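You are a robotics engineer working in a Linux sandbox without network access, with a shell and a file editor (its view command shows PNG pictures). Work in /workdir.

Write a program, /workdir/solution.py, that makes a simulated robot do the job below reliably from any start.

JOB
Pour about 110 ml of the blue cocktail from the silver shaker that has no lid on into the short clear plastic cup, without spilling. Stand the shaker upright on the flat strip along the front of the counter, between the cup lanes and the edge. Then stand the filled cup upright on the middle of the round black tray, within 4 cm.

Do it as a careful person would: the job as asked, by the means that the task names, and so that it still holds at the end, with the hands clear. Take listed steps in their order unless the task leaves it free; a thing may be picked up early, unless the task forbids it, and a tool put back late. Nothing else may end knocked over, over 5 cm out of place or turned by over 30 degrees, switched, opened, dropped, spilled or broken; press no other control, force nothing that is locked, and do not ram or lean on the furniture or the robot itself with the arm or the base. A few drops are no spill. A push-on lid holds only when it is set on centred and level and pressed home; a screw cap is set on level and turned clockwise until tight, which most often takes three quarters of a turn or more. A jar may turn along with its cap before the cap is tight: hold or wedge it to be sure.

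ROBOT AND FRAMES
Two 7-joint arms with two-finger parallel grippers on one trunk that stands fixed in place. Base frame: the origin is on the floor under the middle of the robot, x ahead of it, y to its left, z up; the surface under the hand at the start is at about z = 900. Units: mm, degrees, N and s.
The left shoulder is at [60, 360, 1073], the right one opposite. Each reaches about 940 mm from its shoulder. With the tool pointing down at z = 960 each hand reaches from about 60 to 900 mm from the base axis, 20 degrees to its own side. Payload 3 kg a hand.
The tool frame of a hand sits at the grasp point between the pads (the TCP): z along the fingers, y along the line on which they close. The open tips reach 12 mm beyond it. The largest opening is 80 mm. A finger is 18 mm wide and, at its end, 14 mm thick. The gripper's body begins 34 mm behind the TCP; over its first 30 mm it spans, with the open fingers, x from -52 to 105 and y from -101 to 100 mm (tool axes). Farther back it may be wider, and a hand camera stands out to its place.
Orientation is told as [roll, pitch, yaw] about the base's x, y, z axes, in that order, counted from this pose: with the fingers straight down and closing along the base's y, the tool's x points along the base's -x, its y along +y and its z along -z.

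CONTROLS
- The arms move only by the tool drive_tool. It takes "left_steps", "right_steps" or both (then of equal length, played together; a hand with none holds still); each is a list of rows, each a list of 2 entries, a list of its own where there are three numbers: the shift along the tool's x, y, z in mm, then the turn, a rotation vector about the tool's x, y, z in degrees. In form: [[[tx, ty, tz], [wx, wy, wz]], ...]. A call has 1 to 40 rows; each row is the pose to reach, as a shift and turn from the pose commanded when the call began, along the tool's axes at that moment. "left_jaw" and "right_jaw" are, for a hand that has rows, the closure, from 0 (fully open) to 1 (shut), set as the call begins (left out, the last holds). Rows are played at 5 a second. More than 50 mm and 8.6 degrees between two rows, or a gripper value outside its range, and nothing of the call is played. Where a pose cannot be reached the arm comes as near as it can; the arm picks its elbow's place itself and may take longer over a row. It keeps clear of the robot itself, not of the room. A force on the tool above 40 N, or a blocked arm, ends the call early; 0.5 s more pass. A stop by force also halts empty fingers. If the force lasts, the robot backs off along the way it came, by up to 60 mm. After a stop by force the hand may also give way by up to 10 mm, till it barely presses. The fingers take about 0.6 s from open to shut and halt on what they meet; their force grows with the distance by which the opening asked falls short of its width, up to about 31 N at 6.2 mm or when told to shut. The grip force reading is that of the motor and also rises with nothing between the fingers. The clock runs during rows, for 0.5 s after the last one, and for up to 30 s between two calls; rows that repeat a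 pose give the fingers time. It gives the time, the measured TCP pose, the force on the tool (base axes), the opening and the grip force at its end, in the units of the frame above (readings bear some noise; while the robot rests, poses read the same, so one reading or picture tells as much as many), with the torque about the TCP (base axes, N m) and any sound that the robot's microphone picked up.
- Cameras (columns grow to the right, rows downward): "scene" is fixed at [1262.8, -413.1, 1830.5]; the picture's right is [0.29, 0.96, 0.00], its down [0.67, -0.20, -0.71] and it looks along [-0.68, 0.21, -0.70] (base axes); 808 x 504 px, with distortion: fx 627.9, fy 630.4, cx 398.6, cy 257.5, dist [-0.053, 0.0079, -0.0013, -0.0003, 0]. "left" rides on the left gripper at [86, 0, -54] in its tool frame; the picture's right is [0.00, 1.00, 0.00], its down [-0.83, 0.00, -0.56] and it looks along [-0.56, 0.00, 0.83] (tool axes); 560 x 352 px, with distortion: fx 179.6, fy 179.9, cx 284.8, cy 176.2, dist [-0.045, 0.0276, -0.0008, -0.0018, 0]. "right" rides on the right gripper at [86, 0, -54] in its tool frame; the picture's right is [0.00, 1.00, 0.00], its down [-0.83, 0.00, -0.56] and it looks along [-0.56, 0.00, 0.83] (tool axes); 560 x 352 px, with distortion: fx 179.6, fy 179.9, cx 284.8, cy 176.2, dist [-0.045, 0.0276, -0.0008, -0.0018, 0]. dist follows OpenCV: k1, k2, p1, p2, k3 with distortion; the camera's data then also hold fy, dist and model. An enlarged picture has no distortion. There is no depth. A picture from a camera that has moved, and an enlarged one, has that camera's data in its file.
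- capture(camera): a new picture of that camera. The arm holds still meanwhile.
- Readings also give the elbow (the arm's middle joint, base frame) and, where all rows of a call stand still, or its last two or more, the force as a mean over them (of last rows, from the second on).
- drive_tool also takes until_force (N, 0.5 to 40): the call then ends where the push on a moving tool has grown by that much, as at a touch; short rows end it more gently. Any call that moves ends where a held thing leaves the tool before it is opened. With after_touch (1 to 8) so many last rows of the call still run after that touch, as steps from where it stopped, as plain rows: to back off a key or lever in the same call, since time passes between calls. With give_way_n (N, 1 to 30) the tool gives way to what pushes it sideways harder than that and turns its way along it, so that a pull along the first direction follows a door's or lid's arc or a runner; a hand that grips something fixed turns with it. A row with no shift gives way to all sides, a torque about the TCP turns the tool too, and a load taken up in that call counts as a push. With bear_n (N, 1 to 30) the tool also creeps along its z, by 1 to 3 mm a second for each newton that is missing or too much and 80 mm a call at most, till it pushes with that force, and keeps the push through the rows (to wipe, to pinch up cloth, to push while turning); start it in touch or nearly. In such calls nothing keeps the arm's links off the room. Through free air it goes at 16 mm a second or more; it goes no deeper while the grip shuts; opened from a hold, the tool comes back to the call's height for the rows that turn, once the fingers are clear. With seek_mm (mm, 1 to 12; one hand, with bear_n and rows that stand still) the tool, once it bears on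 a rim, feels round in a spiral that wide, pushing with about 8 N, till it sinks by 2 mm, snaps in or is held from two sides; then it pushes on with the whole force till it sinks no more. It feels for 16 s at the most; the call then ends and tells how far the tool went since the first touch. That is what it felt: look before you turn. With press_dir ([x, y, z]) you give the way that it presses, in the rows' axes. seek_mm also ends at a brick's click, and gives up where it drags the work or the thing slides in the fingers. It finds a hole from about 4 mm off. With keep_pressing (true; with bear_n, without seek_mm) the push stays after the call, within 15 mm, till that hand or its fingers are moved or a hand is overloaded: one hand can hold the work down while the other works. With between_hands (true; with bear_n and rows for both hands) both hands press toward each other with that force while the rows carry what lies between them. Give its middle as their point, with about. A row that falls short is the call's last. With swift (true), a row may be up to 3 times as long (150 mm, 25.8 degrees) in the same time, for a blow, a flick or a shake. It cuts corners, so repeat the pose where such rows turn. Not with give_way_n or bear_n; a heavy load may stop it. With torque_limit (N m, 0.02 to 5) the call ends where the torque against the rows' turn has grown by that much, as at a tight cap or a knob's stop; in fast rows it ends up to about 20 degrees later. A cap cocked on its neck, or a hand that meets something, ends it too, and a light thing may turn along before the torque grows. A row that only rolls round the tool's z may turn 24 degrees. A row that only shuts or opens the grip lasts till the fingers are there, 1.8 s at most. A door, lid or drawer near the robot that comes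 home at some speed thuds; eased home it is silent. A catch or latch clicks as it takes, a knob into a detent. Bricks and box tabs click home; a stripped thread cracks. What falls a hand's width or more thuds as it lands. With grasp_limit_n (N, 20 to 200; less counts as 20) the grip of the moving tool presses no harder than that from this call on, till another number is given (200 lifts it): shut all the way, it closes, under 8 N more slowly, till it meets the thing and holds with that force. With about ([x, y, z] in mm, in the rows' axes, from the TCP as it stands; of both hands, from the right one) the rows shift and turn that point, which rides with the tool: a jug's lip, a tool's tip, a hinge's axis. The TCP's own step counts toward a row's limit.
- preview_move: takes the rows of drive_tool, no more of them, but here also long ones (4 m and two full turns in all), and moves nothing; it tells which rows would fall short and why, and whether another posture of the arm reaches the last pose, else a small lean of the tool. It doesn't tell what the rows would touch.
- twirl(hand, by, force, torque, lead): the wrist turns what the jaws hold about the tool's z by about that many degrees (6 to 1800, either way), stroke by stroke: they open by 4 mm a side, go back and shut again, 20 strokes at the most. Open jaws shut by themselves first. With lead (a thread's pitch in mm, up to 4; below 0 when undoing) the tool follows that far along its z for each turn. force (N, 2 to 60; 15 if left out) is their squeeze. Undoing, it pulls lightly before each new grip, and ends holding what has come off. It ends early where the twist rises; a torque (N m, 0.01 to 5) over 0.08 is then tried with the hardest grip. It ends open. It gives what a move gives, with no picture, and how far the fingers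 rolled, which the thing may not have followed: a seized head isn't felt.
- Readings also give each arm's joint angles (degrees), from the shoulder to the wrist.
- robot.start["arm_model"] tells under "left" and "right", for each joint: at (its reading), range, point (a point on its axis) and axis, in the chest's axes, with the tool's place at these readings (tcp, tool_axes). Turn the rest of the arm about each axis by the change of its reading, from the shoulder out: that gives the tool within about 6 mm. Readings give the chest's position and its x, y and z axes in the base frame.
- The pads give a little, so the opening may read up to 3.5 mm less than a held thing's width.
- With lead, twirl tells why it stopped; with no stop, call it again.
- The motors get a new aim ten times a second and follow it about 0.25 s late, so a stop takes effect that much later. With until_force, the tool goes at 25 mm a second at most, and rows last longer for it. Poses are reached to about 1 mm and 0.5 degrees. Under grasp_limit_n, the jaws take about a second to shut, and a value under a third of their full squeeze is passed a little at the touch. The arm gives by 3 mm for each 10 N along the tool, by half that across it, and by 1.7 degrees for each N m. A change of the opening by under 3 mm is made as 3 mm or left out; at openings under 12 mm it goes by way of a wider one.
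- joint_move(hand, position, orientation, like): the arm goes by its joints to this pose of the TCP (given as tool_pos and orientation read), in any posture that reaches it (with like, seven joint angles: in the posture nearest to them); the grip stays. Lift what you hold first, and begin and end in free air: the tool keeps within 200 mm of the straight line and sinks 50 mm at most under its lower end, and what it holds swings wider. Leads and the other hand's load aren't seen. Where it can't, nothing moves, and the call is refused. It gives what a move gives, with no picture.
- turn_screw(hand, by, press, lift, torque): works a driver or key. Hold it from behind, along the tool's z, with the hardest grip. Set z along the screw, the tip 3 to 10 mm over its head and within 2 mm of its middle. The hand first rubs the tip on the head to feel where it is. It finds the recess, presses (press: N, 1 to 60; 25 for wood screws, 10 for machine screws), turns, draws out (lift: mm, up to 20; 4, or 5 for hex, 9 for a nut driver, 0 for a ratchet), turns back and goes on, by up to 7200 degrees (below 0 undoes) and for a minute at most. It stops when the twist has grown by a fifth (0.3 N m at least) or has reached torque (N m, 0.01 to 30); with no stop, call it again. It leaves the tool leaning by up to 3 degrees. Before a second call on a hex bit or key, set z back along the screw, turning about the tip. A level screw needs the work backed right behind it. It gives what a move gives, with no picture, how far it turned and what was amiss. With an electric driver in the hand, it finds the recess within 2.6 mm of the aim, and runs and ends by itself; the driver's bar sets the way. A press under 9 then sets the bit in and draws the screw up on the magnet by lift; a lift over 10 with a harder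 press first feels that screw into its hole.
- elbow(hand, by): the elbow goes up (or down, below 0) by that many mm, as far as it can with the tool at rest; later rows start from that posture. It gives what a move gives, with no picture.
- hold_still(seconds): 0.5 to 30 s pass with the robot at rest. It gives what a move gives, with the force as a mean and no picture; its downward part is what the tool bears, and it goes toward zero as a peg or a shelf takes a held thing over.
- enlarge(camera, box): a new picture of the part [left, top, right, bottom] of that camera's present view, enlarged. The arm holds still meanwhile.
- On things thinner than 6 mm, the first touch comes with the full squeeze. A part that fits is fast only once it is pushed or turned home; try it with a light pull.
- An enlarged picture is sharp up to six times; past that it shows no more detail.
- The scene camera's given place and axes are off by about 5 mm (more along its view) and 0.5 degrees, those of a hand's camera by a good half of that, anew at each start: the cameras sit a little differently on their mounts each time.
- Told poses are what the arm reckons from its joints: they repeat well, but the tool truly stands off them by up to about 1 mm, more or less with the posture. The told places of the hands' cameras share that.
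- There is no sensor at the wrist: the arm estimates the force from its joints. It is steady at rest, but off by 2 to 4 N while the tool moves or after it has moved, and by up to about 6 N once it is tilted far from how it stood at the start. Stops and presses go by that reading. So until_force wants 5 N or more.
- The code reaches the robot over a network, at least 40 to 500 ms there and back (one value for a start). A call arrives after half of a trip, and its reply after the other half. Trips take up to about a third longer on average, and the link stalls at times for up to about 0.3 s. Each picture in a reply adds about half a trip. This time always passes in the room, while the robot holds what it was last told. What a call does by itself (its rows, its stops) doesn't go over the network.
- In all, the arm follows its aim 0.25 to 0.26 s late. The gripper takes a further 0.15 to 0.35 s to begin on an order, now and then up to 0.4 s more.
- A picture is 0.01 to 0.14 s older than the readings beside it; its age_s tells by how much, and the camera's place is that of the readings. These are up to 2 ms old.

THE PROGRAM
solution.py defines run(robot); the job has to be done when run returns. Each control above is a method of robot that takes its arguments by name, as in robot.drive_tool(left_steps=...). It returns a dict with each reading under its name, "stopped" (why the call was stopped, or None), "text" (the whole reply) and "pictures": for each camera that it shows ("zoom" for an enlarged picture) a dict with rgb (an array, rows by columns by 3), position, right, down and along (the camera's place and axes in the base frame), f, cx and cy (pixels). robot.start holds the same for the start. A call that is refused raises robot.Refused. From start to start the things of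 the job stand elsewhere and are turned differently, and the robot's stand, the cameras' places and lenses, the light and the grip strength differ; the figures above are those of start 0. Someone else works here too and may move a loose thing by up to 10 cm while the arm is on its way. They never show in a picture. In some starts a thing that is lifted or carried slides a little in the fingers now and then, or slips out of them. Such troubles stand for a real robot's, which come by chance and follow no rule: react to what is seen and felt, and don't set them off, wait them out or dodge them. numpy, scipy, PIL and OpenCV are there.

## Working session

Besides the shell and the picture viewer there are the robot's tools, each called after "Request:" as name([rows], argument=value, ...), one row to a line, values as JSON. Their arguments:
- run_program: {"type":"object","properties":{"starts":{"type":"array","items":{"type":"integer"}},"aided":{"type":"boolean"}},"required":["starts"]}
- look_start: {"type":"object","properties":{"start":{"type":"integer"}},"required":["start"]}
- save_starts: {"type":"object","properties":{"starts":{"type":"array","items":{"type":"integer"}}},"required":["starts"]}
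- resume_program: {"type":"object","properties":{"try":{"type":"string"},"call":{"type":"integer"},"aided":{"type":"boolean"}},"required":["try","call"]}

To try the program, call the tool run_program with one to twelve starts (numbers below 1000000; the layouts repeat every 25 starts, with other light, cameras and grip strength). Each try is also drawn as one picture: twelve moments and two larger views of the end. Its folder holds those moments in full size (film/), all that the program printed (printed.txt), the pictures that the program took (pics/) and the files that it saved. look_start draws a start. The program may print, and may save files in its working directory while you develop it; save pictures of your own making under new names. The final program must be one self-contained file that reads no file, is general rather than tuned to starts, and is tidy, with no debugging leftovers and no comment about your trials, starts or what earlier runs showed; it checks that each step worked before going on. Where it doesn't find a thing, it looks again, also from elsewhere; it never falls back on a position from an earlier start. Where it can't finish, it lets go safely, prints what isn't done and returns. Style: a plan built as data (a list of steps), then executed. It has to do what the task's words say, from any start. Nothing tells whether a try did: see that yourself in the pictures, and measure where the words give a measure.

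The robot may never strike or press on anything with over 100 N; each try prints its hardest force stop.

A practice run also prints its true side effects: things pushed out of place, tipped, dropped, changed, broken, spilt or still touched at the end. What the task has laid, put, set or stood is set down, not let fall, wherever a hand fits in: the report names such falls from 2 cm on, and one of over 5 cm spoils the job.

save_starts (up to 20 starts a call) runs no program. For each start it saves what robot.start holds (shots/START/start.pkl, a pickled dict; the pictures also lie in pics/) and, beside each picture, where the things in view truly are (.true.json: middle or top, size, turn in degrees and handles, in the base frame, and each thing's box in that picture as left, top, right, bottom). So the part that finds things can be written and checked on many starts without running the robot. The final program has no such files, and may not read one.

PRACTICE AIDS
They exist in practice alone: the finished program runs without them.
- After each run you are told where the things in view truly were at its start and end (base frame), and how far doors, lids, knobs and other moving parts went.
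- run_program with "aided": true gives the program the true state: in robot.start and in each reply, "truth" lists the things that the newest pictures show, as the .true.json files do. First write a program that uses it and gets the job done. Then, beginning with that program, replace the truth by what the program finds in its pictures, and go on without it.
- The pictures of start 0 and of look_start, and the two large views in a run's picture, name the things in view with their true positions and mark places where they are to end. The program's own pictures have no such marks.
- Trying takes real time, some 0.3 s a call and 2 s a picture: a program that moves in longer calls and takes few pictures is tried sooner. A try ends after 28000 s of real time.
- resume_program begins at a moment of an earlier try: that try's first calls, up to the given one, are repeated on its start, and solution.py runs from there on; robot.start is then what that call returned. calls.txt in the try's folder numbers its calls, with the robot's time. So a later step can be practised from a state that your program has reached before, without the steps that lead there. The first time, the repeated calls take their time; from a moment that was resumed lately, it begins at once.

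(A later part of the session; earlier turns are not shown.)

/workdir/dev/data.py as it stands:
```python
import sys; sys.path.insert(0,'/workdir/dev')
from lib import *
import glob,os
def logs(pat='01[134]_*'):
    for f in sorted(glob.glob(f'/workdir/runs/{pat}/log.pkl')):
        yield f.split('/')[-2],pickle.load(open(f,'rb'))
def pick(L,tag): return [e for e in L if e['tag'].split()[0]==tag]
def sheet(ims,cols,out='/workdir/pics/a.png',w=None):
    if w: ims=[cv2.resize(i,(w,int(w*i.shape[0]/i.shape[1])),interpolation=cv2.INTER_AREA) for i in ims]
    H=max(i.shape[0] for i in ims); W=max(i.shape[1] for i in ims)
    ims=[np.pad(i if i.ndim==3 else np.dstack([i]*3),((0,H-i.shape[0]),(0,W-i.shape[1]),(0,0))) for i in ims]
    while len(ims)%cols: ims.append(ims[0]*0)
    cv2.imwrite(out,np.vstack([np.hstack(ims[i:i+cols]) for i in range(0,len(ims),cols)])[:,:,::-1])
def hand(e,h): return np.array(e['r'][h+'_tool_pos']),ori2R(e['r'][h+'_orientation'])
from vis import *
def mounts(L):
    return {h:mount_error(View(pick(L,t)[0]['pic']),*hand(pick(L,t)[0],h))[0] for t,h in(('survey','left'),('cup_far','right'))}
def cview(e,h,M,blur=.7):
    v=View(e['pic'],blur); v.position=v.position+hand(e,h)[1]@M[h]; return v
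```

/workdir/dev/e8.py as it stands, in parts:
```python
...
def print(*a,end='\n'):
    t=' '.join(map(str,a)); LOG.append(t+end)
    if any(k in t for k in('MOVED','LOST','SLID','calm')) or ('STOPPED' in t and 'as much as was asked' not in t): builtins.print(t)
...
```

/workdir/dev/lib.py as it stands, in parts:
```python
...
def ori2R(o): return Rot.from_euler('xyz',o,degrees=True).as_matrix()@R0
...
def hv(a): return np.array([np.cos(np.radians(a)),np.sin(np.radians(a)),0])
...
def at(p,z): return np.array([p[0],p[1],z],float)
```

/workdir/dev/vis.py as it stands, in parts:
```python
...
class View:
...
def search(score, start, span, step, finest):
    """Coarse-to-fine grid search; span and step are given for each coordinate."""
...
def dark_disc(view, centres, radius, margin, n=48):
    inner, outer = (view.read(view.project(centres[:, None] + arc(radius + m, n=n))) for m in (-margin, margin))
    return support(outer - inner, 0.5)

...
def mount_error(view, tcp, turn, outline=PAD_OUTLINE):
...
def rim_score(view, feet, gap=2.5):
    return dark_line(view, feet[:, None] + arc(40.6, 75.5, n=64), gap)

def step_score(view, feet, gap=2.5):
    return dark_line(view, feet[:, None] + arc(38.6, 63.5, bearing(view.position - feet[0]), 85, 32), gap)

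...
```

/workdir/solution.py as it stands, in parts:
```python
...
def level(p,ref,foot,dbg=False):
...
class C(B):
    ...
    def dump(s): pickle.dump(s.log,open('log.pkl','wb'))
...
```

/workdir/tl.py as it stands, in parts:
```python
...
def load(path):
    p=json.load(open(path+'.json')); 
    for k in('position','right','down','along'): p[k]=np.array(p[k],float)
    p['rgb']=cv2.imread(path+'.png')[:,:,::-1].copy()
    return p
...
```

View /workdir/pics/a.png

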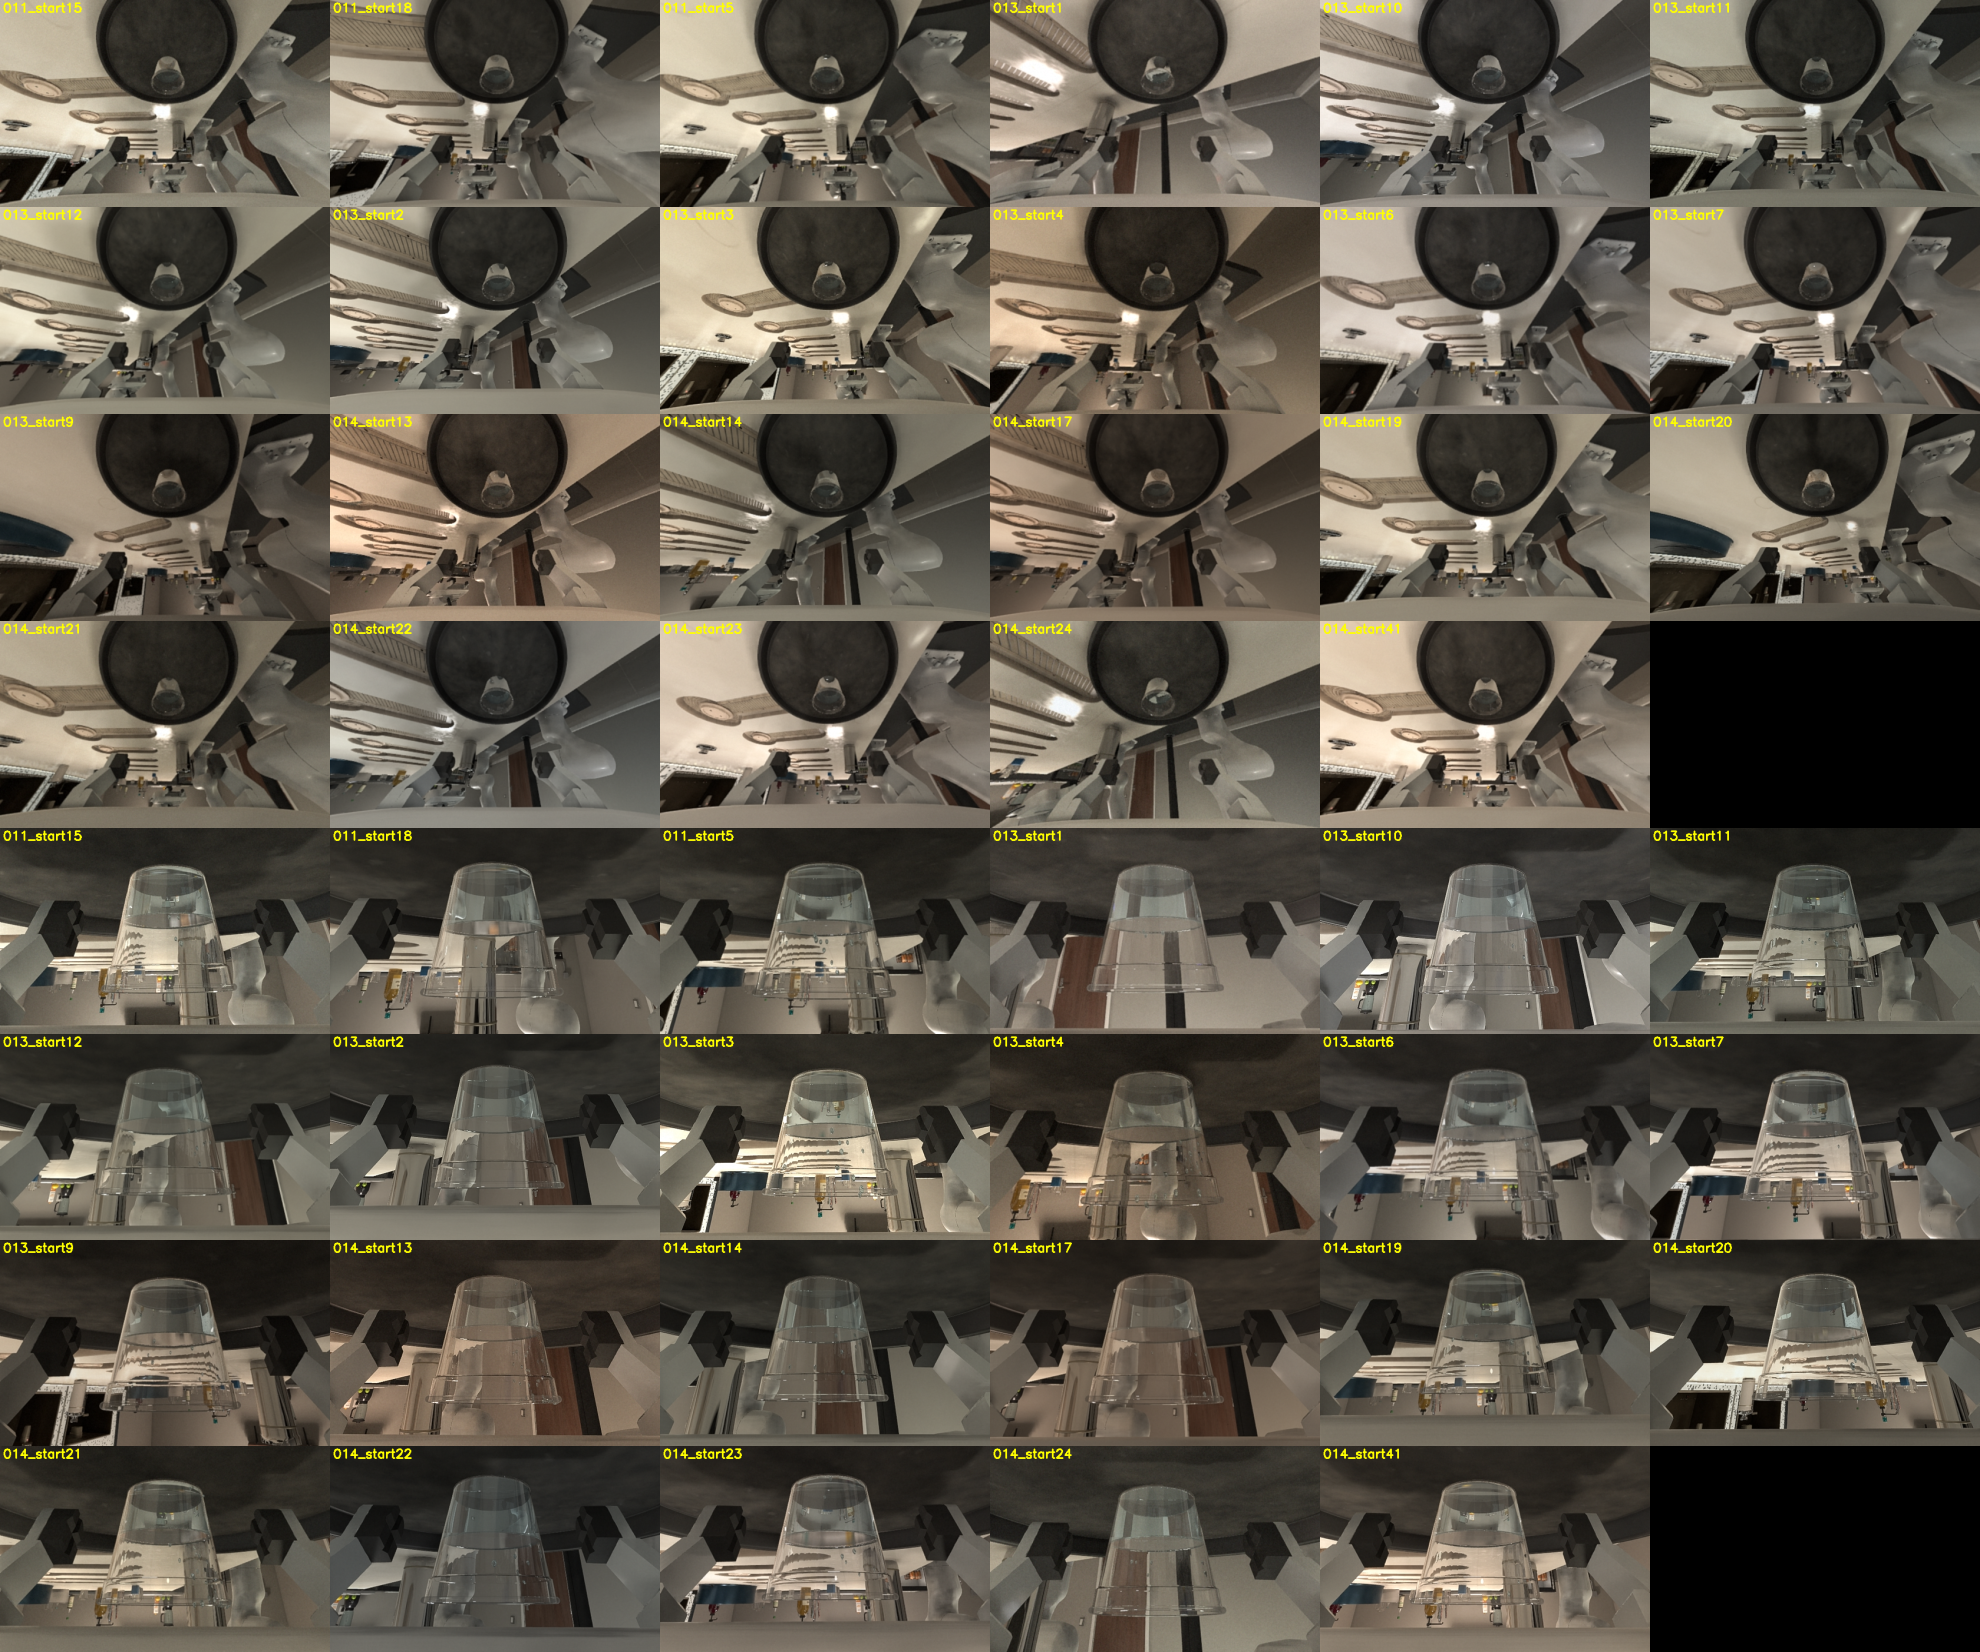

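```bash
cd /workdir/dev && cat > v.py <<'E'
from data import *
import time
for n,L in logs():
    s=n.ljust(12); M=mounts(L); k=int(n[9:])
    if k<40:
        st=pickle.load(open(f'/workdir/shots/{k}/start.pkl','rb'))
        for h in('left','right'):
            b,q=mount_error(View(st['pictures'][h]),np.array(st[h+'_tool_pos']),ori2R(st[h+'_orientation'])); s+=' %.1f q%.2f'%(np.linalg.norm(b-M[h]),q)
    e=pick(L,'final')[0]; v=cview(e,'right',M); c=at(e['T']['plastic cup']['centre'],979)
    f=lambda p:-dark_disc(v,p,42.5,3,64)
    b,q=search(f,c,[60,60,0],[2,2,2],.5); s+=' | ontray %s %.2f/%.2f'%((b-c)[:2].round(1),q,search(lambda p:f(p)*(np.linalg.norm(p-c,axis=1)>25),c,[60,60,0],[2,2,2],2)[1])
    e=pick(L,'cup_far_zoom')[0]; v=cview(e,'right',M); c=at(e['T']['plastic cup']['centre'],895); t=time.time()
    b,q=search(lambda p:rim_score(v,p,2),[850,-70,896],[200,240,3],[2.5,2.5,3],.5); s+=' | far %s %.2f %.1fs'%((b-c).round(1),q,time.time()-t)
    b,q=search(lambda p:rim_score(v,p,2)*(np.linalg.norm(p-c,axis=1)>25),[850,-70,896],[200,240,3],[2.5,2.5,3],.5); s+='/%.2f'%q
    ref=cview(pick(L,'ref')[0],'right',M); a=hv(45); T=np.array([a,np.cross(UP,a),UP])
    f,q=search(lambda p:step_score(ref,c+p@T),[0,0,0],[0,4,4],[.4,.4,.4],.1); f=c+f@T
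    s+=' | step min %.2f off %.2f'%(min(step_score(cview(e,'right',M),f[None])[0] for e in pick(L,'pour')+pick(L,'calm')),max(search(lambda p:step_score(ref,f+d+p@T),[0,0,0],[0,4,4],[.4,.4,.4],.1)[1] for d in([20,0,0],[0,20,0],[-20,0,0],[0,-20,0],[20,20,0],[-20,-20,0])))
    print(s)
E
time python3 v.py
```

```text
011_start15  0.6 q0.92 0.4 q0.78 | ontray [ 2.5 -3. ] 0.47/0.22 | far [-0.5 -0.1 -0.9] 0.78 0.9s/0.22 | step min 0.68 off 0.06
011_start18  0.5 q0.96 0.4 q0.82 | ontray [ 1.5 -0.5] 0.51/0.24 | far [ 0.1  0.6 -0.9] 0.81 1.0s/0.40 | step min 0.46 off 0.01
011_start5   0.5 q0.92 0.6 q0.80 | ontray [0. 0.] 0.46/0.21 | far [-0.8  0.9  1.8] 0.71 1.0s/0.27 | step min 0.59 off 0.05
013_start1   0.6 q0.92 0.5 q0.80 | ontray [ 2.5 -0.5] 0.45/0.31 | far [-1.1  0.2 -0.5] 0.70 1.1s/0.26 | step min 0.61 off 0.02
013_start10  0.6 q0.90 0.5 q0.88 | ontray [0.5 1. ] 0.47/0.27 | far [-0.5  0.2  1.4] 0.85 0.8s/0.29 | step min 0.71 off 0.03
013_start11  0.4 q0.92 0.6 q0.82 | ontray [ 1.  -0.5] 0.49/0.21 | far [-0.8 -1.4  1.4] 0.82 0.8s/0.28 | step min 0.63 off 0.06
013_start12  0.6 q0.94 0.6 q0.81 | ontray [ 3. -1.] 0.42/0.23 | far [-0.2 -0.1  0.2] 0.79 0.9s/0.28 | step min 0.63 off 0.03
013_start2   0.4 q0.90 0.6 q0.85 | ontray [ 1.5 -1. ] 0.40/0.23 | far [-1.4 -0.4  2.1] 0.85 1.0s/0.36 | step min 0.69 off 0.04
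013_start3   0.3 q0.95 0.6 q0.90 | ontray [ 1.5 -3. ] 0.53/0.21 | far [ 0.8 -1.1 -1.6] 0.83 0.9s/0.31 | step min 0.55 off 0.04
013_start4   0.4 q0.95 0.7 q0.80 | ontray [ 1.5 -0.5] 0.43/0.19 | far [-0.2 -0.8  0.2] 0.78 0.9s/0.22 | step min 0.66 off 0.03
013_start6   0.3 q0.93 0.2 q0.86 | ontray [ 1.5 -0.5] 0.46/0.25 | far [ 2.6 -4.2 -4.2] 0.64 0.8s/0.22 | step min 0.55 off 0.01
013_start7   0.2 q0.91 0.8 q0.81 | ontray [ 1.  -2.5] 0.50/0.22 | far [ 0.4 -1.1 -0.1] 0.80 0.8s/0.38 | step min 0.62 off 0.03
013_start9   0.5 q0.95 1.2 q0.75 | ontray [ 1. -1.] 0.43/0.24 | far [-1.1  0.2  0.2] 0.77 0.8s/0.19 | step min 0.67 off 0.02
014_start13  0.6 q0.95 0.6 q0.84 | ontray [ 2. -1.] 0.44/0.20 | far [-0.2  0.2  0.6] 0.87 0.9s/0.27 | step min 0.65 off 0.03
014_start14  0.6 q0.91 0.6 q0.82 | ontray [ 2.5 -2. ] 0.44/0.25 | far [ 0.8 -1.  -1.2] 0.82 0.9s/0.27 | step min 0.72 off 0.02
014_start17  0.8 q0.92 0.9 q0.80 | ontray [ 3.  -0.5] 0.43/0.23 | far [ 0.4 -1.7 -1.2] 0.78 0.8s/0.28 | step min 0.64 off 0.04
014_start19  0.7 q0.94 0.6 q0.78 | ontray [ 1.5 -1. ] 0.49/0.20 | far [-1.1  1.5  0.6] 0.83 0.9s/0.33 | step min 0.71 off 0.03
014_start20  0.7 q0.91 0.5 q0.87 | ontray [ 0.  -3.5] 0.45/0.26 | far [-0.8  2.1  1.8] 0.83 0.9s/0.37 | step min 0.85 off 0.04
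014_start21  0.6 q0.95 0.3 q0.83 | ontray [0.5 1. ] 0.46/0.19 | far [-0.5 -0.7  2.1] 0.77 0.9s/0.32 | step min 0.42 off 0.08
014_start22  1.0 q0.85 1.3 q0.86 | ontray [2. 0.] 0.39/0.21 | far [-1.4  0.2  2.1] 0.82 0.9s/0.33 | step min 0.69 off 0.04
014_start23  0.5 q0.94 0.8 q0.83 | ontray [ 2.  -1.5] 0.47/0.19 | far [-0.8 -0.1  0.6] 0.75 0.9s/0.34 | step min 0.69 off 0.04
014_start24  0.5 q0.95 0.6 q0.81 | ontray [2.  0.5] 0.45/0.26 | far [ 0.1 -2.   0.6] 0.77 0.9s/0.25 | step min 0.62 off 0.07
014_start41  | ontray [2. 0.] 0.47/0.22 | far [-0.8 -0.8  1.4] 0.82 0.9s/0.33 | step min 0.74 off 0.06
real	0m57.930s
user	0m55.447s
sys	0m2.521s
```

```bash
cd /workdir/dev && cat > main.py <<'E'
"""Pour 110 ml from the open shaker into the plastic cup, stand the shaker on the
front strip and the cup on the tray.

The left hand works the shaker; the right hand watches the level and then moves the cup.
Things are found by fitting their known outlines to the hand cameras' pictures.
Lengths are in mm and angles in degrees, in the base frame unless said otherwise.
"""
from collections import namedtuple

import cv2
import numpy as np
from scipy.ndimage import map_coordinates
from scipy.spatial.transform import Rotation

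TARGET_ML = 110
ML_PER_DEGREE = 17
ATTEMPTS = 5

COUNTER = 900
STRIP_DEPTH = 250
TRAY_RADIUS, TRAY_RIM, TRAY_FLOOR = 175, 920, 904.5
TRAY_TOLERANCE = 40

# The shaker's measures; heights count from its foot.
SHAKER_HEIGHT, SHAKER_RADIUS, MOUTH_RADIUS = 165, 42, 40.2
RING_HEIGHT, RING_RADIUS, RING_HALF_WIDTH = 134.3, 40, 2
SHAKER_GRIP, SHAKER_LIFT = 62, 46
SEAT = np.array([0, 0, 5.5])  # where the shaker's axis passes the pads, in tool axes
SEATED_RING = SEAT + [RING_HEIGHT - SHAKER_GRIP, 0, 0]

# The cup's measures; heights count from its foot.
CUP_RIM, CUP_RIM_RADIUS = 75.5, 40.6
CUP_STEP, CUP_STEP_RADIUS = 63.5, 38.6
CUP_GRIP, CUP_LIFT, CUP_DIP = 53, 55, 68
DEPTHS = np.arange(-6, 58, 0.2)

POUR_HEADING, GRIP_TO_POUR, LIP_ABOVE_RIM, DRY_TILT = -95, 48, 23, 60
WATCH_HEADING = 45

# Camera place, tool heading and tool dip from which a thing is looked for.
CUP_LOOKOUTS = [((560, -170, 1110), 15, 64), ((620, -320, 1130), 40, 66), ((640, -190, 1200), 25, 82)]
SHAKER_LOOKOUTS = [((370, 40, 1340), -115, 54), ((440, 160, 1340), -105, 50), ((340, 150, 1340), -125, 45)]

SHOULDERS = {"left": np.array([60, 360, 1073]), "right": np.array([60, -360, 1073])}
NEAR_PLANE = 21
# Outline (y, z) of an open finger pad in tool axes, as the hand's camera sees it.
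PAD_OUTLINE = [(56.5, 18), (44.2, 18), (38, 7.3), (37.4, 1.3), (37.4, -9), (45, -9), (56.5, 1.8), (56.5, 18)]

UP = np.array([0.0, 0.0, 1.0])
FINGERS_DOWN = np.diag([-1.0, 1.0, -1.0])

Pose = namedtuple("Pose", "place turn")


class Trouble(Exception):
    """An action did not have the result that it should have."""


# ---------------------------------------------------------------- geometry

def turn_by(*vector):
    return Rotation.from_rotvec(np.radians(vector)).as_matrix()


def turn_between(first, second):
    return np.degrees(Rotation.from_matrix(first.T @ second).as_rotvec())


def aim(heading, dip, camera_up=False):
    """Tool axes with the fingers along a heading and dipping below level."""
    return (turn_by(0, 0, heading) @ turn_by(0, dip - 90, 0) @ FINGERS_DOWN
            @ turn_by(0, 0, 180 if camera_up else 0))


def toward(heading):
    return np.array([np.cos(np.radians(heading)), np.sin(np.radians(heading)), 0.0])


def bearing(vector):
    return float(np.degrees(np.arctan2(vector[1], vector[0])))


def at_height(point, height):
    return np.array([point[0], point[1], height], float)


def apart(first, second):
    return float(np.linalg.norm(first[:2] - second[:2]))


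def unit(vectors):
    return vectors / (np.linalg.norm(vectors, axis=-1, keepdims=True) + 1e-9)


def arc(radius, height=0.0, middle=0.0, half=180.0, count=64):
    angles = np.radians(middle + half * (2 * (np.arange(count) + 0.5) / count - 1))
    return np.stack([radius * np.cos(angles), radius * np.sin(angles), np.full(count, height)], -1)


def line(start, end, mm, degrees):
    """Poses from start to end, no more than mm and degrees apart."""
    shift, twist = end.place - start.place, turn_between(start.turn, end.turn)
    count = int(np.ceil(max(1, np.linalg.norm(shift) / mm, np.linalg.norm(twist) / degrees)))
    return [Pose(start.place + shift * part, start.turn @ turn_by(*twist * part))
            for part in np.arange(1, count + 1) / count]


# ---------------------------------------------------------------- seeing

class View:
    """A picture, in logarithmic brightness, with its camera's model."""

    def __init__(self, picture, shift=0.0, blur=0.7):
        self.position = np.array(picture["position"], float) + shift
        self.axes = np.array([picture[key] for key in ("right", "down", "along")], float)
        self.focal = np.array([picture["f"], picture.get("fy", picture["f"])])
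        self.centre = np.array([picture["cx"], picture["cy"]])
        self.distortion = picture.get("dist")
        self.colour = np.log(cv2.GaussianBlur(picture["rgb"].astype(np.float32), (0, 0), blur) + 8)
        self.grey = self.colour.mean(axis=2)
        self.yellow = self.colour[..., 1] - self.colour[..., 2]

    def project(self, points):
        local = (points - self.position) @ self.axes.T
        depth = np.maximum(local[..., 2], 1e-3)
        x, y = local[..., 0] / depth, local[..., 1] / depth
        if self.distortion is not None:
            k1, k2, p1, p2, k3 = self.distortion
            square = x * x + y * y
            scale = 1 + square * (k1 + square * (k2 + square * k3))
            x, y = (x * scale + 2 * p1 * x * y + p2 * (square + 2 * x * x),
                    y * scale + 2 * p2 * x * y + p1 * (square + 2 * y * y))
        return np.stack([x, y], -1) * self.focal + self.centre

    def at(self, points, image=None):
        return sample(self.grey if image is None else image, self.project(points))

    def across(self, curves, offsets):
        """Brightness along curves, at offsets in pixels square to them."""
        pixels = self.project(curves)
        normals = unit(np.gradient(pixels, axis=-2)[..., ::-1] * [1, -1])
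        return [sample(self.grey, pixels + offset * normals) for offset in offsets]


def sample(image, pixels):
    return map_coordinates(image, [pixels[..., 1], pixels[..., 0]], order=1, cval=np.nan)


def votes(contrast, scale):
    """From -1 to 1 for each point of an outline; 0 outside the picture."""
    return np.nan_to_num(np.tanh(contrast / scale))


def search(score, middle, span, step, finest):
    """The best-scoring point within span of middle, and its score, from ever finer grids."""
    best, span, step = (np.array(given, float) for given in (middle, span, step))
    while True:
        ticks = [np.arange(-(reach // size), reach // size + 1) * size for reach, size in zip(span, step)]
        grid = best + np.stack(np.meshgrid(*ticks), -1).reshape(-1, len(best))
        scores = np.concatenate([score(part) for part in np.array_split(grid, len(grid) // 3000 + 1)])
        best = grid[np.argmax(scores)]
        if step.max() <= finest:
            return best, float(scores.max())
        step = step / 2
        span = np.where(span > 0, 3 * step, 0)


def dark_line(view, curves):
    before, middle, after = view.across(curves, (-2.3, 0, 2.3))
    return votes(np.minimum(before, after) / 2 + (before + after) / 4 - middle, 0.08).mean(axis=-1)


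def dark_disc(view, centres, radius, margin):
    inside, outside = (view.at(centres[:, None] + arc(radius + side * margin)) for side in (-1, 1))
    return votes(outside - inside, 0.5).mean(axis=-1)


def cup_rim(view, feet):
    return dark_line(view, feet[:, None] + arc(CUP_RIM_RADIUS, CUP_RIM))


def cup_step(view, feet):
    facing = bearing(view.position - feet[0])
    return dark_line(view, feet[:, None] + arc(CUP_STEP_RADIUS, CUP_STEP, facing, 85, 32))


def gold_ring(view, centres, axes):
    """How much of the shaker's gold ring shows at these centres, about these axes."""
    sight = view.position - centres
    front = sight - axes * np.sum(sight * axes, axis=-1, keepdims=True)
    visible = np.arccos(np.minimum(RING_RADIUS / np.linalg.norm(front, axis=-1, keepdims=True), 1))
    angles = (visible * np.linspace(-1, 1, 40))[..., None]
    front, axes = unit(front)[:, None], axes[..., None, :]
    points = centres[:, None] + RING_RADIUS * (np.cos(angles) * front + np.sin(angles) * np.cross(axes, front))
    below, lower, upper, above = (view.at(points + part * RING_HALF_WIDTH * axes, view.yellow)
                                  for part in (-1.6, -0.4, 0.4, 1.6))
    edges = (votes(lower - below, 0.05) + votes(upper - above, 0.05)) / 2
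    shown = (points - view.position) @ view.axes[2] > NEAR_PLANE
    lengths = np.linalg.norm(np.gradient(view.project(points), axis=1), axis=-1) / view.focal[0]
    return np.sum((edges - 0.25) * lengths * shown, axis=-1)


def counter_edge(view):
    """The x of the counter's front edge, with the dark floor before it, and its score."""
    along = np.linspace([0, -250, 0], [0, 250, 0], 50)

    def score(middles):
        floor, top = (view.at(middles[:, None] + along + [side, 0, 0]) for side in (-6, 6))
        return votes(top - floor, 0.5).mean(axis=-1)

    middle, found = search(score, [230, 0, COUNTER], [150, 0, 0], [2, 2, 2], 2)
    return middle[0], found


def tray_middle(view):
    return search(lambda centres: dark_disc(view, centres, TRAY_RADIUS, 7),
                  [420, -400, TRAY_RIM], [240, 350, 0], [6, 6, 6], 1)


def camera_offset(view, pose):
    """How far a hand's camera sits from its told place (tool axes), judged by the open pads."""
    corners = np.array([(-2, y, z) for y, z in PAD_OUTLINE])
    sides = np.linspace(corners[:-1], corners[1:], 8, axis=1)[:, 1:-1]
    sides = np.concatenate([sides, sides[:, ::-1] * [1, -1, 1]])

    def score(offsets):
        inside, outside = view.across(pose.place + (sides - offsets[:, None, None]) @ pose.turn.T, (1.2, -1.2))
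        return votes(outside - inside, 0.5).mean(axis=(-2, -1))

    return search(score, [0, 0, 0], [9, 9, 9], [1, 1, 1], 0.15)


def inner_radius(depth):
    return 29.3 + 0.13 * depth


def far_wall(view, foot):
    """The colours on the cup's far wall: one row for each of DEPTHS."""
    away = bearing(foot - view.position)
    points = np.array([foot + arc(inner_radius(depth), 1.5 + depth, away, 55, 45) for depth in DEPTHS])
    return np.stack([view.at(points, view.colour[..., channel]) for channel in range(3)], -1)


def millilitres(wall, dry_wall):
    """What the cup holds, from how far up its far wall has turned dark and blue."""
    change = np.nan_to_num(wall - dry_wall)
    change -= np.median(change[DEPTHS > 50], axis=(0, 1))
    dark, blue = -change[..., 0], change[..., 1:].mean(axis=-1) - change[..., 0]
    wet = np.median(np.clip(dark / 0.3, 0, 1) + np.clip(blue / 0.12, 0, 1), axis=1) / 2
    depth = max(DEPTHS[np.argmax(np.cumsum(wet - 0.45))], 0.0)
    low, high = inner_radius(0), inner_radius(depth)
    return np.pi * depth * (low * low + low * high + high * high) / 3000


# ---------------------------------------------------------------- moving

class Arm:
    """One arm with its gripper and camera."""

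    def __init__(self, robot, side):
        self.robot, self.side = robot, side
        self.note(robot.start)
        self.commanded = self.pose
        self.shut = False
        self.lens, self.lens_pose = View(robot.start["pictures"][side]), self.pose
        self.camera = self.pose.turn.T @ (self.lens.position - self.pose.place)
        offset, score = camera_offset(self.lens, self.pose)
        self.offset = offset if score > 0.5 else np.zeros(3)

    def note(self, reply):
        turn = Rotation.from_euler("xyz", reply[self.side + "_orientation"], degrees=True).as_matrix()
        self.pose = Pose(np.array(reply[self.side + "_tool_pos"], float), turn @ FINGERS_DOWN)
        self.width = reply[self.side + "_width"]

    @property
    def holding(self):
        return self.shut and self.width > 62

    def play(self, poses, origin, **options):
        """Drive through poses, counted from origin; gives the reason if the robot stopped."""
        for first in range(0, len(poses), 40):
            part = poses[first:first + 40]
            rows = [[(origin.turn.T @ (pose.place - origin.place)).tolist(),
                     turn_between(origin.turn, pose.turn).tolist()] for pose in part]
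            reply = self.robot.drive_tool(**{self.side + "_steps": rows}, **options)
            self.note(reply)
            origin = self.commanded = self.pose if reply["stopped"] else part[-1]
            if reply["stopped"]:
                return reply["stopped"]
        return None

    def follow(self, poses, origin):
        stopped = self.play(poses, origin)
        if stopped:
            raise Trouble(f"the {self.side} arm was stopped: {stopped}")
        if (np.linalg.norm(self.pose.place - poses[-1].place) > 8
                or np.linalg.norm(turn_between(self.pose.turn, poses[-1].turn)) > 4):
            raise Trouble(f"the {self.side} arm fell short of its aim")

    def move(self, place, turn=None, mm=30, degrees=6):
        end = Pose(place, self.pose.turn if turn is None else turn)
        self.follow(line(self.pose, end, mm, degrees), self.pose)

    def move_camera(self, place, turn):
        self.move(np.array(place, float) - turn @ self.camera, turn)

    def grip(self, shut, **options):
        self.shut = shut
        self.play([self.pose] * 7, self.pose, **{self.side + "_jaw": int(shut)}, **options)

    def lower(self, expected, lowest):
        """Go down until the held thing stands; a touch well above the expected height is tried again."""
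        end = Pose(at_height(self.pose.place, lowest), self.pose.turn)
        for force in (7, 10):
            self.play(line(self.pose, end, 4, 6), self.pose, until_force=force)
            if self.pose.place[2] < expected + 8:
                return

    def withdraw(self, back=85):
        """Open, draw the fingers straight back from what stood between them, and rise."""
        if self.shut:
            self.grip(False)
        if self.pose.place[2] < COUNTER + 180:
            behind = Pose(self.pose.place - back * toward(bearing(self.pose.turn[:, 2])), self.pose.turn)
            above = Pose(at_height(behind.place, COUNTER + 230), behind.turn)
            self.play(line(self.pose, behind, 7, 6) + line(behind, above, 25, 6), self.pose)

    def look(self, point=None, half=None, blur=0.7):
        """The camera's whole view, or the part within half pixels above and below a point."""
        if point is None:
            picture = self.robot.capture(camera=self.side)["pictures"][self.side]
        else:
            in_tool = self.pose.turn.T @ (point - self.pose.place)
            middle = self.lens.project(self.lens_pose.place + self.lens_pose.turn @ in_tool)
            size = np.array(self.lens.grey.shape[::-1])
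            reach = half * size / size[1]
            middle = np.clip(middle, reach, size - reach)
            box = [int(edge) for edge in (*(middle - reach), *(middle + reach))]
            picture = self.robot.enlarge(camera=self.side, box=box)["pictures"]["zoom"]
        return View(picture, self.pose.turn @ self.offset, blur)


class Job:
    """The arms and what is known so far."""

    def __init__(self, robot):
        self.robot = robot
        self.left, self.right = Arm(robot, "left"), Arm(robot, "right")
        self.shaker = self.cup = self.tray = None  # middles of their feet
        self.edge = self.spot = None  # the counter's edge and the shaker's place on the strip
        self.ring = SEATED_RING  # middle of the held shaker's ring, in tool axes
        self.regrips = 0
        self.tilt = 0.0
        self.watched = None  # the cup's foot as the watching camera has it
        self.dry_wall = None
        self.ml = 0.0


# ---------------------------------------------------------------- finding the things

def measure_cup(job, guess, heading):
    job.right.move_camera(guess + 190 * (UP - toward(heading)), aim(heading, 50))
    view = job.right.look(guess + 40 * UP, 55)
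    foot, score = search(lambda feet: cup_rim(view, feet), guess, [10, 10, 5], [1, 1, 0.5], 0.15)
    return foot if score > 0.55 else None


def find_cup(job, heading):
    """Measure the cup where it was last seen; if it is not there, search the lanes' ends."""
    job.watched = None
    foot = None if job.cup is None else measure_cup(job, job.cup, heading)
    area = np.array([850, -70, COUNTER - 3])
    for place, lookout_heading, dip in CUP_LOOKOUTS:
        if foot is not None:
            break
        job.right.move_camera(place, aim(lookout_heading, dip))
        view = job.right.look(area + CUP_RIM * UP, 88)
        guess, score = search(lambda feet: cup_rim(view, feet), area, [200, 240, 3], [2.5, 2.5, 3], 0.5)
        if score > 0.45:
            foot = measure_cup(job, guess, heading)
    if foot is None:
        raise Trouble("the cup is not to be seen")
    job.cup = foot


def watch_cup(job):
    """Hold the right camera beside the cup, where it sees the level."""
    if job.watched is not None:
        return
    find_cup(job, WATCH_HEADING)
    job.right.move_camera(job.cup + 105 * UP - 190 * toward(WATCH_HEADING), aim(WATCH_HEADING, 50))
    view = job.right.look(job.cup + 45 * UP, 55)
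    plane = np.array([toward(WATCH_HEADING + 90), UP])
    shift, score = search(lambda shifts: cup_step(view, job.cup + shifts @ plane), [0, 0], [4, 4], [0.4, 0.4], 0.1)
    if score < 0.35:
        raise Trouble("the cup is not where it was measured")
    job.watched = job.cup + shift @ plane


def view_of_cup(job):
    view = job.right.look(job.cup + 45 * UP, 55)
    _, score = search(lambda feet: cup_step(view, feet), job.watched, [1, 1, 1], [0.5, 0.5, 0.5], 0.5)
    if score < 0.25:
        raise Trouble("the cup has moved")
    return view


def side_heading(foot):
    """A heading for a level grip on the shaker that leaves the wrist room from the shoulder."""
    distance, hand, room = apart(foot, SHOULDERS["left"]), 213, 370
    swing = np.arccos(np.clip((distance ** 2 + hand ** 2 - room ** 2) / (2 * distance * hand), -1, 1))
    return bearing(foot - SHOULDERS["left"]) - max(50, np.degrees(swing))


def measure_shaker(job, guess):
    """The foot of the upright, open shaker near guess, from a look into its mouth."""
    heading, mouth = side_heading(guess), at_height(guess, COUNTER + SHAKER_HEIGHT)
    job.left.move_camera(mouth + 185 * UP - 70 * toward(heading), aim(heading, 25, camera_up=True))
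    view = job.left.look(mouth, 70)
    mouth, score = search(lambda centres: dark_disc(view, centres, MOUTH_RADIUS, 1.5),
                          mouth, [45, 45, 0], [1, 1, 1], 0.25)
    return at_height(mouth, COUNTER) if score > 0.65 else None


def surveys(job):
    """Views of the counter from above, each with the shaker's foot if it shows."""
    for place, heading, dip in SHAKER_LOOKOUTS:
        job.left.move_camera(place, aim(heading, dip, camera_up=True))
        view = job.left.look()
        mouth, score = search(lambda centres: dark_disc(view, centres, MOUTH_RADIUS, 4),
                              [380, 10, COUNTER + SHAKER_HEIGHT], [240, 240, 0], [4, 4, 4], 1)
        yield view, at_height(mouth, COUNTER) if score > 0.7 else None


def choose_spot(job):
    """Find the strip, and on it a place for the shaker that is well clear of the tray."""
    for view, job.shaker in surveys(job):
        job.edge, score = counter_edge(view)
        if score > 0.45:
            tray, score = tray_middle(view)
            clear = tray[1] + TRAY_RADIUS + 150 if score > 0.3 else -np.inf
            job.spot = np.array([job.edge + STRIP_DEPTH / 2, max(20, clear), COUNTER])
            return
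    raise Trouble("the counter's edge is not to be seen")


def find_shaker(job):
    foot = None if job.shaker is None else measure_shaker(job, job.shaker)
    if foot is None:
        measured = (measure_shaker(job, guess) for _, guess in surveys(job) if guess is not None)
        foot = next((found for found in measured if found is not None), None)
    if foot is None:
        raise Trouble("the shaker is not to be seen standing upright")
    job.shaker = foot


def find_tray(job):
    middle, score = tray_middle(job.left.look())
    if score < 0.45:
        middle, score = tray_middle(View(job.robot.capture(camera="scene")["pictures"]["scene"]))
    if score < 0.45:
        raise Trouble("the tray is not to be seen")
    job.tray = at_height(middle, TRAY_FLOOR)


# ---------------------------------------------------------------- the shaker

def pick_shaker(job):
    arm = job.left
    if arm.holding:
        return
    find_shaker(job)
    heading = side_heading(job.shaker)
    ahead, turn, grasp = toward(heading), aim(heading, 0, camera_up=True), job.shaker + SHAKER_GRIP * UP
    arm.move(grasp - 90 * ahead + 150 * UP, turn)
    arm.move(grasp - 90 * ahead, turn, mm=20)
    view = arm.look()
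    _, score = search(lambda centres: gold_ring(view, centres, UP),
                      job.shaker + RING_HEIGHT * UP, [5, 5, 2], [1, 1, 1], 0.5)
    if score < 0.17:
        raise Trouble("the shaker has moved")
    arm.move(grasp - 45 * ahead, turn, mm=10)
    arm.move(grasp - 3 * ahead, turn, mm=4)
    arm.grip(True)
    if not arm.holding:
        raise Trouble("the fingers missed the shaker")
    job.ring = SEATED_RING
    arm.move(arm.pose.place + SHAKER_LIFT * UP, turn, mm=5)


def see_grip(job):
    """Measure how the shaker sits in the fingers; gives whether its ring shows."""
    if not job.left.holding:
        raise Trouble("the shaker has slipped out of the fingers")
    view, pose = job.left.look(blur=1.2), job.left.pose

    def score(rings):
        return gold_ring(view, pose.place + rings @ pose.turn.T, unit(rings * [1, 0, 1] - SEAT) @ pose.turn.T)

    ring, found = search(score, [52, 0, 11], [24, 2, 12], [0.8, 1, 0.8], 0.2)
    if found > 0.25:
        job.ring = ring
    return found > 0.25


def check_grip(job):
    """A small slide is allowed for in the pouring poses; a large one wants a new grip."""
    allowed = 14 if job.regrips < 2 else 32
    if not see_grip(job) or np.linalg.norm(job.ring - SEATED_RING) > allowed:
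        job.regrips += 1
        raise Trouble("the shaker has slid in the fingers")


def pouring_pose(job, tilt):
    """The hand's pose with the shaker tilted: its foot stays off the counter and its lip comes over the cup."""
    frame = turn_by(0, 0, POUR_HEADING) @ turn_by(0, tilt, 0)
    turn = frame @ aim(GRIP_TO_POUR, 0, camera_up=True)
    height = max(job.cup[2] + CUP_RIM + LIP_ABOVE_RIM,
                 COUNTER + SHAKER_LIFT + SHAKER_HEIGHT * np.cos(np.radians(tilt)))
    lip = at_height(job.cup, height) - (12 + 70 * max(0, 1 - tilt / 45)) * toward(POUR_HEADING)
    mouth = job.ring + (SHAKER_HEIGHT - RING_HEIGHT) * unit(job.ring * [1, 0, 1] - SEAT)
    return Pose(lip - SHAKER_RADIUS * frame[:, 0] - turn @ mouth, turn)


def tilt_through(job, *legs):
    """Each leg is (tilt, degrees a row, rows of rest at its end)."""
    tilts = [job.tilt]
    for end, pace, rest in legs:
        count = int(np.ceil(abs(end - tilts[-1]) / pace))
        tilts += list(np.linspace(tilts[-1], end, count + 1)[1:]) + [end] * rest
    try:
        job.left.follow([pouring_pose(job, tilt) for tilt in tilts[1:]], job.left.commanded)
    finally:
        job.tilt = float(np.degrees(np.arccos(min(job.left.pose.turn[2, 0], 1))))
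    job.tilt = tilts[-1]


def carry_shaker(job):
    view_of_cup(job)
    job.left.move(*pouring_pose(job, 0), mm=20, degrees=4)


def tip_shaker(job):
    """Tip the shaker over the cup as far as it goes without running."""
    view_of_cup(job)
    job.left.move(*pouring_pose(job, 0), mm=5)
    tilt_through(job, (DRY_TILT, 3, 0))


def pour(job):
    """Tilt on in shrinking steps; near the end, stop the stream for each reading of the level."""
    job.left.move(*pouring_pose(job, job.tilt), mm=3)
    wall = far_wall(view_of_cup(job), job.watched)
    if job.dry_wall is None:
        job.dry_wall = wall
    job.ml, rise, peak = millilitres(wall, job.dry_wall), 0.0, job.tilt
    while job.ml < TARGET_ML - 3:
        missing = TARGET_ML - job.ml - 0.6 * rise
        peak += np.clip(0.45 * missing / ML_PER_DEGREE, 0.2, 3 if peak < 68 else 2)
        if peak > 105:
            raise Trouble(f"the shaker gives no more than {job.ml:.0f} ml")
        if job.ml < 55:
            tilt_through(job, (peak, 0.8, 3))
        else:
            tilt_through(job, (peak, 0.8, 6), (peak - 4, 1, 7))
        ml = millilitres(far_wall(view_of_cup(job), job.watched), job.dry_wall)
        job.ml, rise = ml, max(ml - job.ml, 0.0)


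def right_shaker(job):
    if job.tilt > 0:
        tilt_through(job, (max(job.tilt - 6, 0), 1.5, 1), (0, 3, 0))


def stand_shaker(job):
    arm, heading = job.left, side_heading(job.spot)
    turn = aim(heading, 0, camera_up=True)
    grasp = job.spot + SHAKER_GRIP * UP - turn @ SEAT
    arm.move(at_height(grasp, max(arm.pose.place[2], grasp[2] + SHAKER_LIFT)), turn, mm=20, degrees=4)
    see_grip(job)
    arm.lower(grasp[2] + SEATED_RING[0] - job.ring[0], grasp[2] - 8)
    arm.grip(False)
    job.shaker = job.spot
    # The shaker widens upward: after a slide the fingers come free of it lower down.
    arm.move(grasp - 2 * toward(heading), turn, mm=4)
    arm.withdraw()


def check_shaker(job):
    find_shaker(job)
    if not SHAKER_RADIUS < job.shaker[0] - job.edge < STRIP_DEPTH - SHAKER_RADIUS:
        raise Trouble("the shaker is not on the strip")


# ---------------------------------------------------------------- the cup

def pick_cup(job):
    """Slide the open fingers in from the side, under the rim, which is wider than they open."""
    arm = job.right
    find_cup(job, bearing(job.cup - SHOULDERS["right"]))
    heading = bearing(job.cup - SHOULDERS["right"])
    turn, grasp = aim(heading, CUP_DIP), job.cup + CUP_GRIP * UP
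    arm.move(grasp - 90 * toward(heading) + 80 * UP, turn)
    arm.move(grasp - 75 * toward(heading), turn, mm=15)
    arm.move(grasp, turn, mm=5)
    arm.grip(True, grasp_limit_n=20)
    if not arm.holding:
        raise Trouble("the fingers missed the cup")
    arm.move(grasp + CUP_LIFT * UP, turn, mm=5)
    check_cup_held(job)


def check_cup_held(job):
    if not job.right.holding:
        raise Trouble("the cup has slipped out of the fingers")


def carry_cup_to(job, foot, heading):
    job.right.move(at_height(foot, job.cup[2] + CUP_GRIP + CUP_LIFT), aim(heading, CUP_DIP), mm=15, degrees=3)
    check_cup_held(job)


def stand_cup_at(job, foot):
    job.right.lower(foot[2] + CUP_GRIP, foot[2] + CUP_GRIP - 7)
    job.right.withdraw()
    job.cup = foot


def carry_cup(job):
    """Bring the cup over the tray, with the hand swung round so that the wrist keeps off the shoulder."""
    for _ in range(3):
        aimed = job.tray
        swing = 100 if apart(aimed, SHOULDERS["right"]) > 340 else 130
        carry_cup_to(job, aimed, bearing(aimed - SHOULDERS["right"]) + swing)
        find_tray(job)
        if apart(job.tray, aimed) < 15:
            job.tray = aimed
            return
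    raise Trouble("the tray keeps moving")


def stand_cup(job):
    stand_cup_at(job, job.tray)


def check_cup(job):
    """Against the black tray the upright cup's rim shows as a bright disc."""
    for shift in (0, 40):
        job.right.move(job.right.pose.place + shift * UP + 10 * UP)
        view = job.right.look()
        middle, tray_score = tray_middle(view)
        rim, cup_score = search(lambda centres: -dark_disc(view, centres, CUP_RIM_RADIUS + 2, 3),
                                job.cup + CUP_RIM * UP, [60, 60, 0], [2, 2, 2], 0.5)
        if tray_score > 0.45 and cup_score > 0.3 and apart(rim, middle) < TRAY_TOLERANCE:
            return
    raise Trouble("the cup is not seen upright on the middle of the tray")


# ---------------------------------------------------------------- the plan

Step = namedtuple("Step", "goal actions attempts", defaults=[ATTEMPTS])

PLAN = [
    Step("find the cup", [watch_cup]),
    Step("find a place for the shaker on the front strip", [choose_spot]),
    Step(f"pour {TARGET_ML} ml into the cup",
         [watch_cup, pick_shaker, check_grip, carry_shaker, check_grip, tip_shaker, check_grip, pour, right_shaker]),
    Step("stand the shaker on the front strip", [pick_shaker, stand_shaker, check_shaker]),
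    Step("stand the cup on the tray", [find_tray, pick_cup, carry_cup, stand_cup]),
    Step("see the cup stand on the middle of the tray", [check_cup], attempts=1),
]


def let_go(job):
    """Set down whatever the hands hold and take them clear."""
    if job.left.holding:
        right_shaker(job)
        stand_shaker(job)
    if job.right.holding:
        carry_cup_to(job, job.cup, bearing(job.cup - SHOULDERS["right"]))
        stand_cup_at(job, job.cup)
    job.left.withdraw()
    job.right.withdraw()
    job.tilt, job.watched = 0.0, None


def achieve(job, step):
    """Do a step's actions; after trouble, let go and begin the step again."""
    troubles = (Trouble, job.robot.Refused)
    for _ in range(step.attempts):
        try:
            for action in step.actions:
                action(job)
            return True
        except troubles as trouble:
            print(f"While trying to {step.goal}: {trouble}.")
        for _ in range(3):
            try:
                let_go(job)
                break
            except troubles as trouble:
                print(f"While letting go: {trouble}.")
        else:
            return False
    return False


def run(robot):
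    job = Job(robot)
    for index, step in enumerate(PLAN):
        if not achieve(job, step):
            print("Not done: " + "; ".join(left.goal for left in PLAN[index:]) + ".")
            return
    print(f"Done, with {job.ml:.0f} ml in the cup.")
E
cat > hook.py <<'E'


# ---- dev hook
import pickle as _pk, json as _js, inspect as _in
_LOG=[]; _TXT=[]; _run=run; _search=search; _ml=millilitres
def _who(): return '/'.join(f.function for f in _in.stack(0)[2:5][::-1] if f.function not in('achieve','run','<lambda>','<genexpr>'))
def search(*a):
    b,q=_search(*a); _TXT.append('  %s %s %.2f'%(_who(),np.round(b,1),q)); return b,q
_J=[]
def millilitres(*a):
    v=_ml(*a); _TXT.append('ML %.2f %.1f'%(_J[0].tilt,v)); return v
class _R:
    def __init__(s,r): s.r=r; s.start=r.start; s.Refused=r.Refused; s.T={}; s.n=0
    def __getattr__(s,name):
        def f(**k):
            r=getattr(s.r,name)(**k); s.n+=1
            for t in r.get('truth',[]): s.T[t['name']]=t
            who=_who(); rr={a:b for a,b in r.items() if a not in('pictures','text','truth')}
            for c,p in r.get('pictures',{}).items(): _LOG.append(dict(tag=who,cam=k.get('camera'),pic=p,T=_js.loads(_js.dumps(s.T)),r=rr,n=s.n))
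            if name=='drive_tool':
                h='left' if 'left_steps' in k else 'right'
                _TXT.append('%d t%.0f %s %s %s w%.1f %s %s'%(s.n,r['time_s'],who,h,r[h+'_tool_pos'],r[h+'_width'],np.round(r[h+'_joint angles']).astype(int).tolist(),r['stopped'] or ''))
            else: _TXT.append('%d %s %s'%(s.n,name,who))
            return r
        return f
_Job=Job
def Job(r):
    j=_Job(r); _J.append(j); return j
def run(robot):
    try: _run(_R(robot))
    finally:
        _pk.dump(_LOG,open('log.pkl','wb')); open('log.txt','w').write('\n'.join(_TXT)+'\n')
        print(' '.join(t[3:].replace(' ',':') for t in _TXT if t.startswith('ML') and not t.endswith(' 0.0')))
E
cd /workdir && cat > mk2.sh <<'E'
#!/bin/sh
# ./mk2.sh -> pure; ./mk2.sh hook [extra] -> with dev hook(s)
cp dev/main.py solution.py; for h in "$@"; do cat dev/$h.py >> solution.py; done; python3 -m py_compile solution.py && rm -rf __pycache__
E
chmod +x mk2.sh; ./mk2.sh hook
```

```text
(no output)
```

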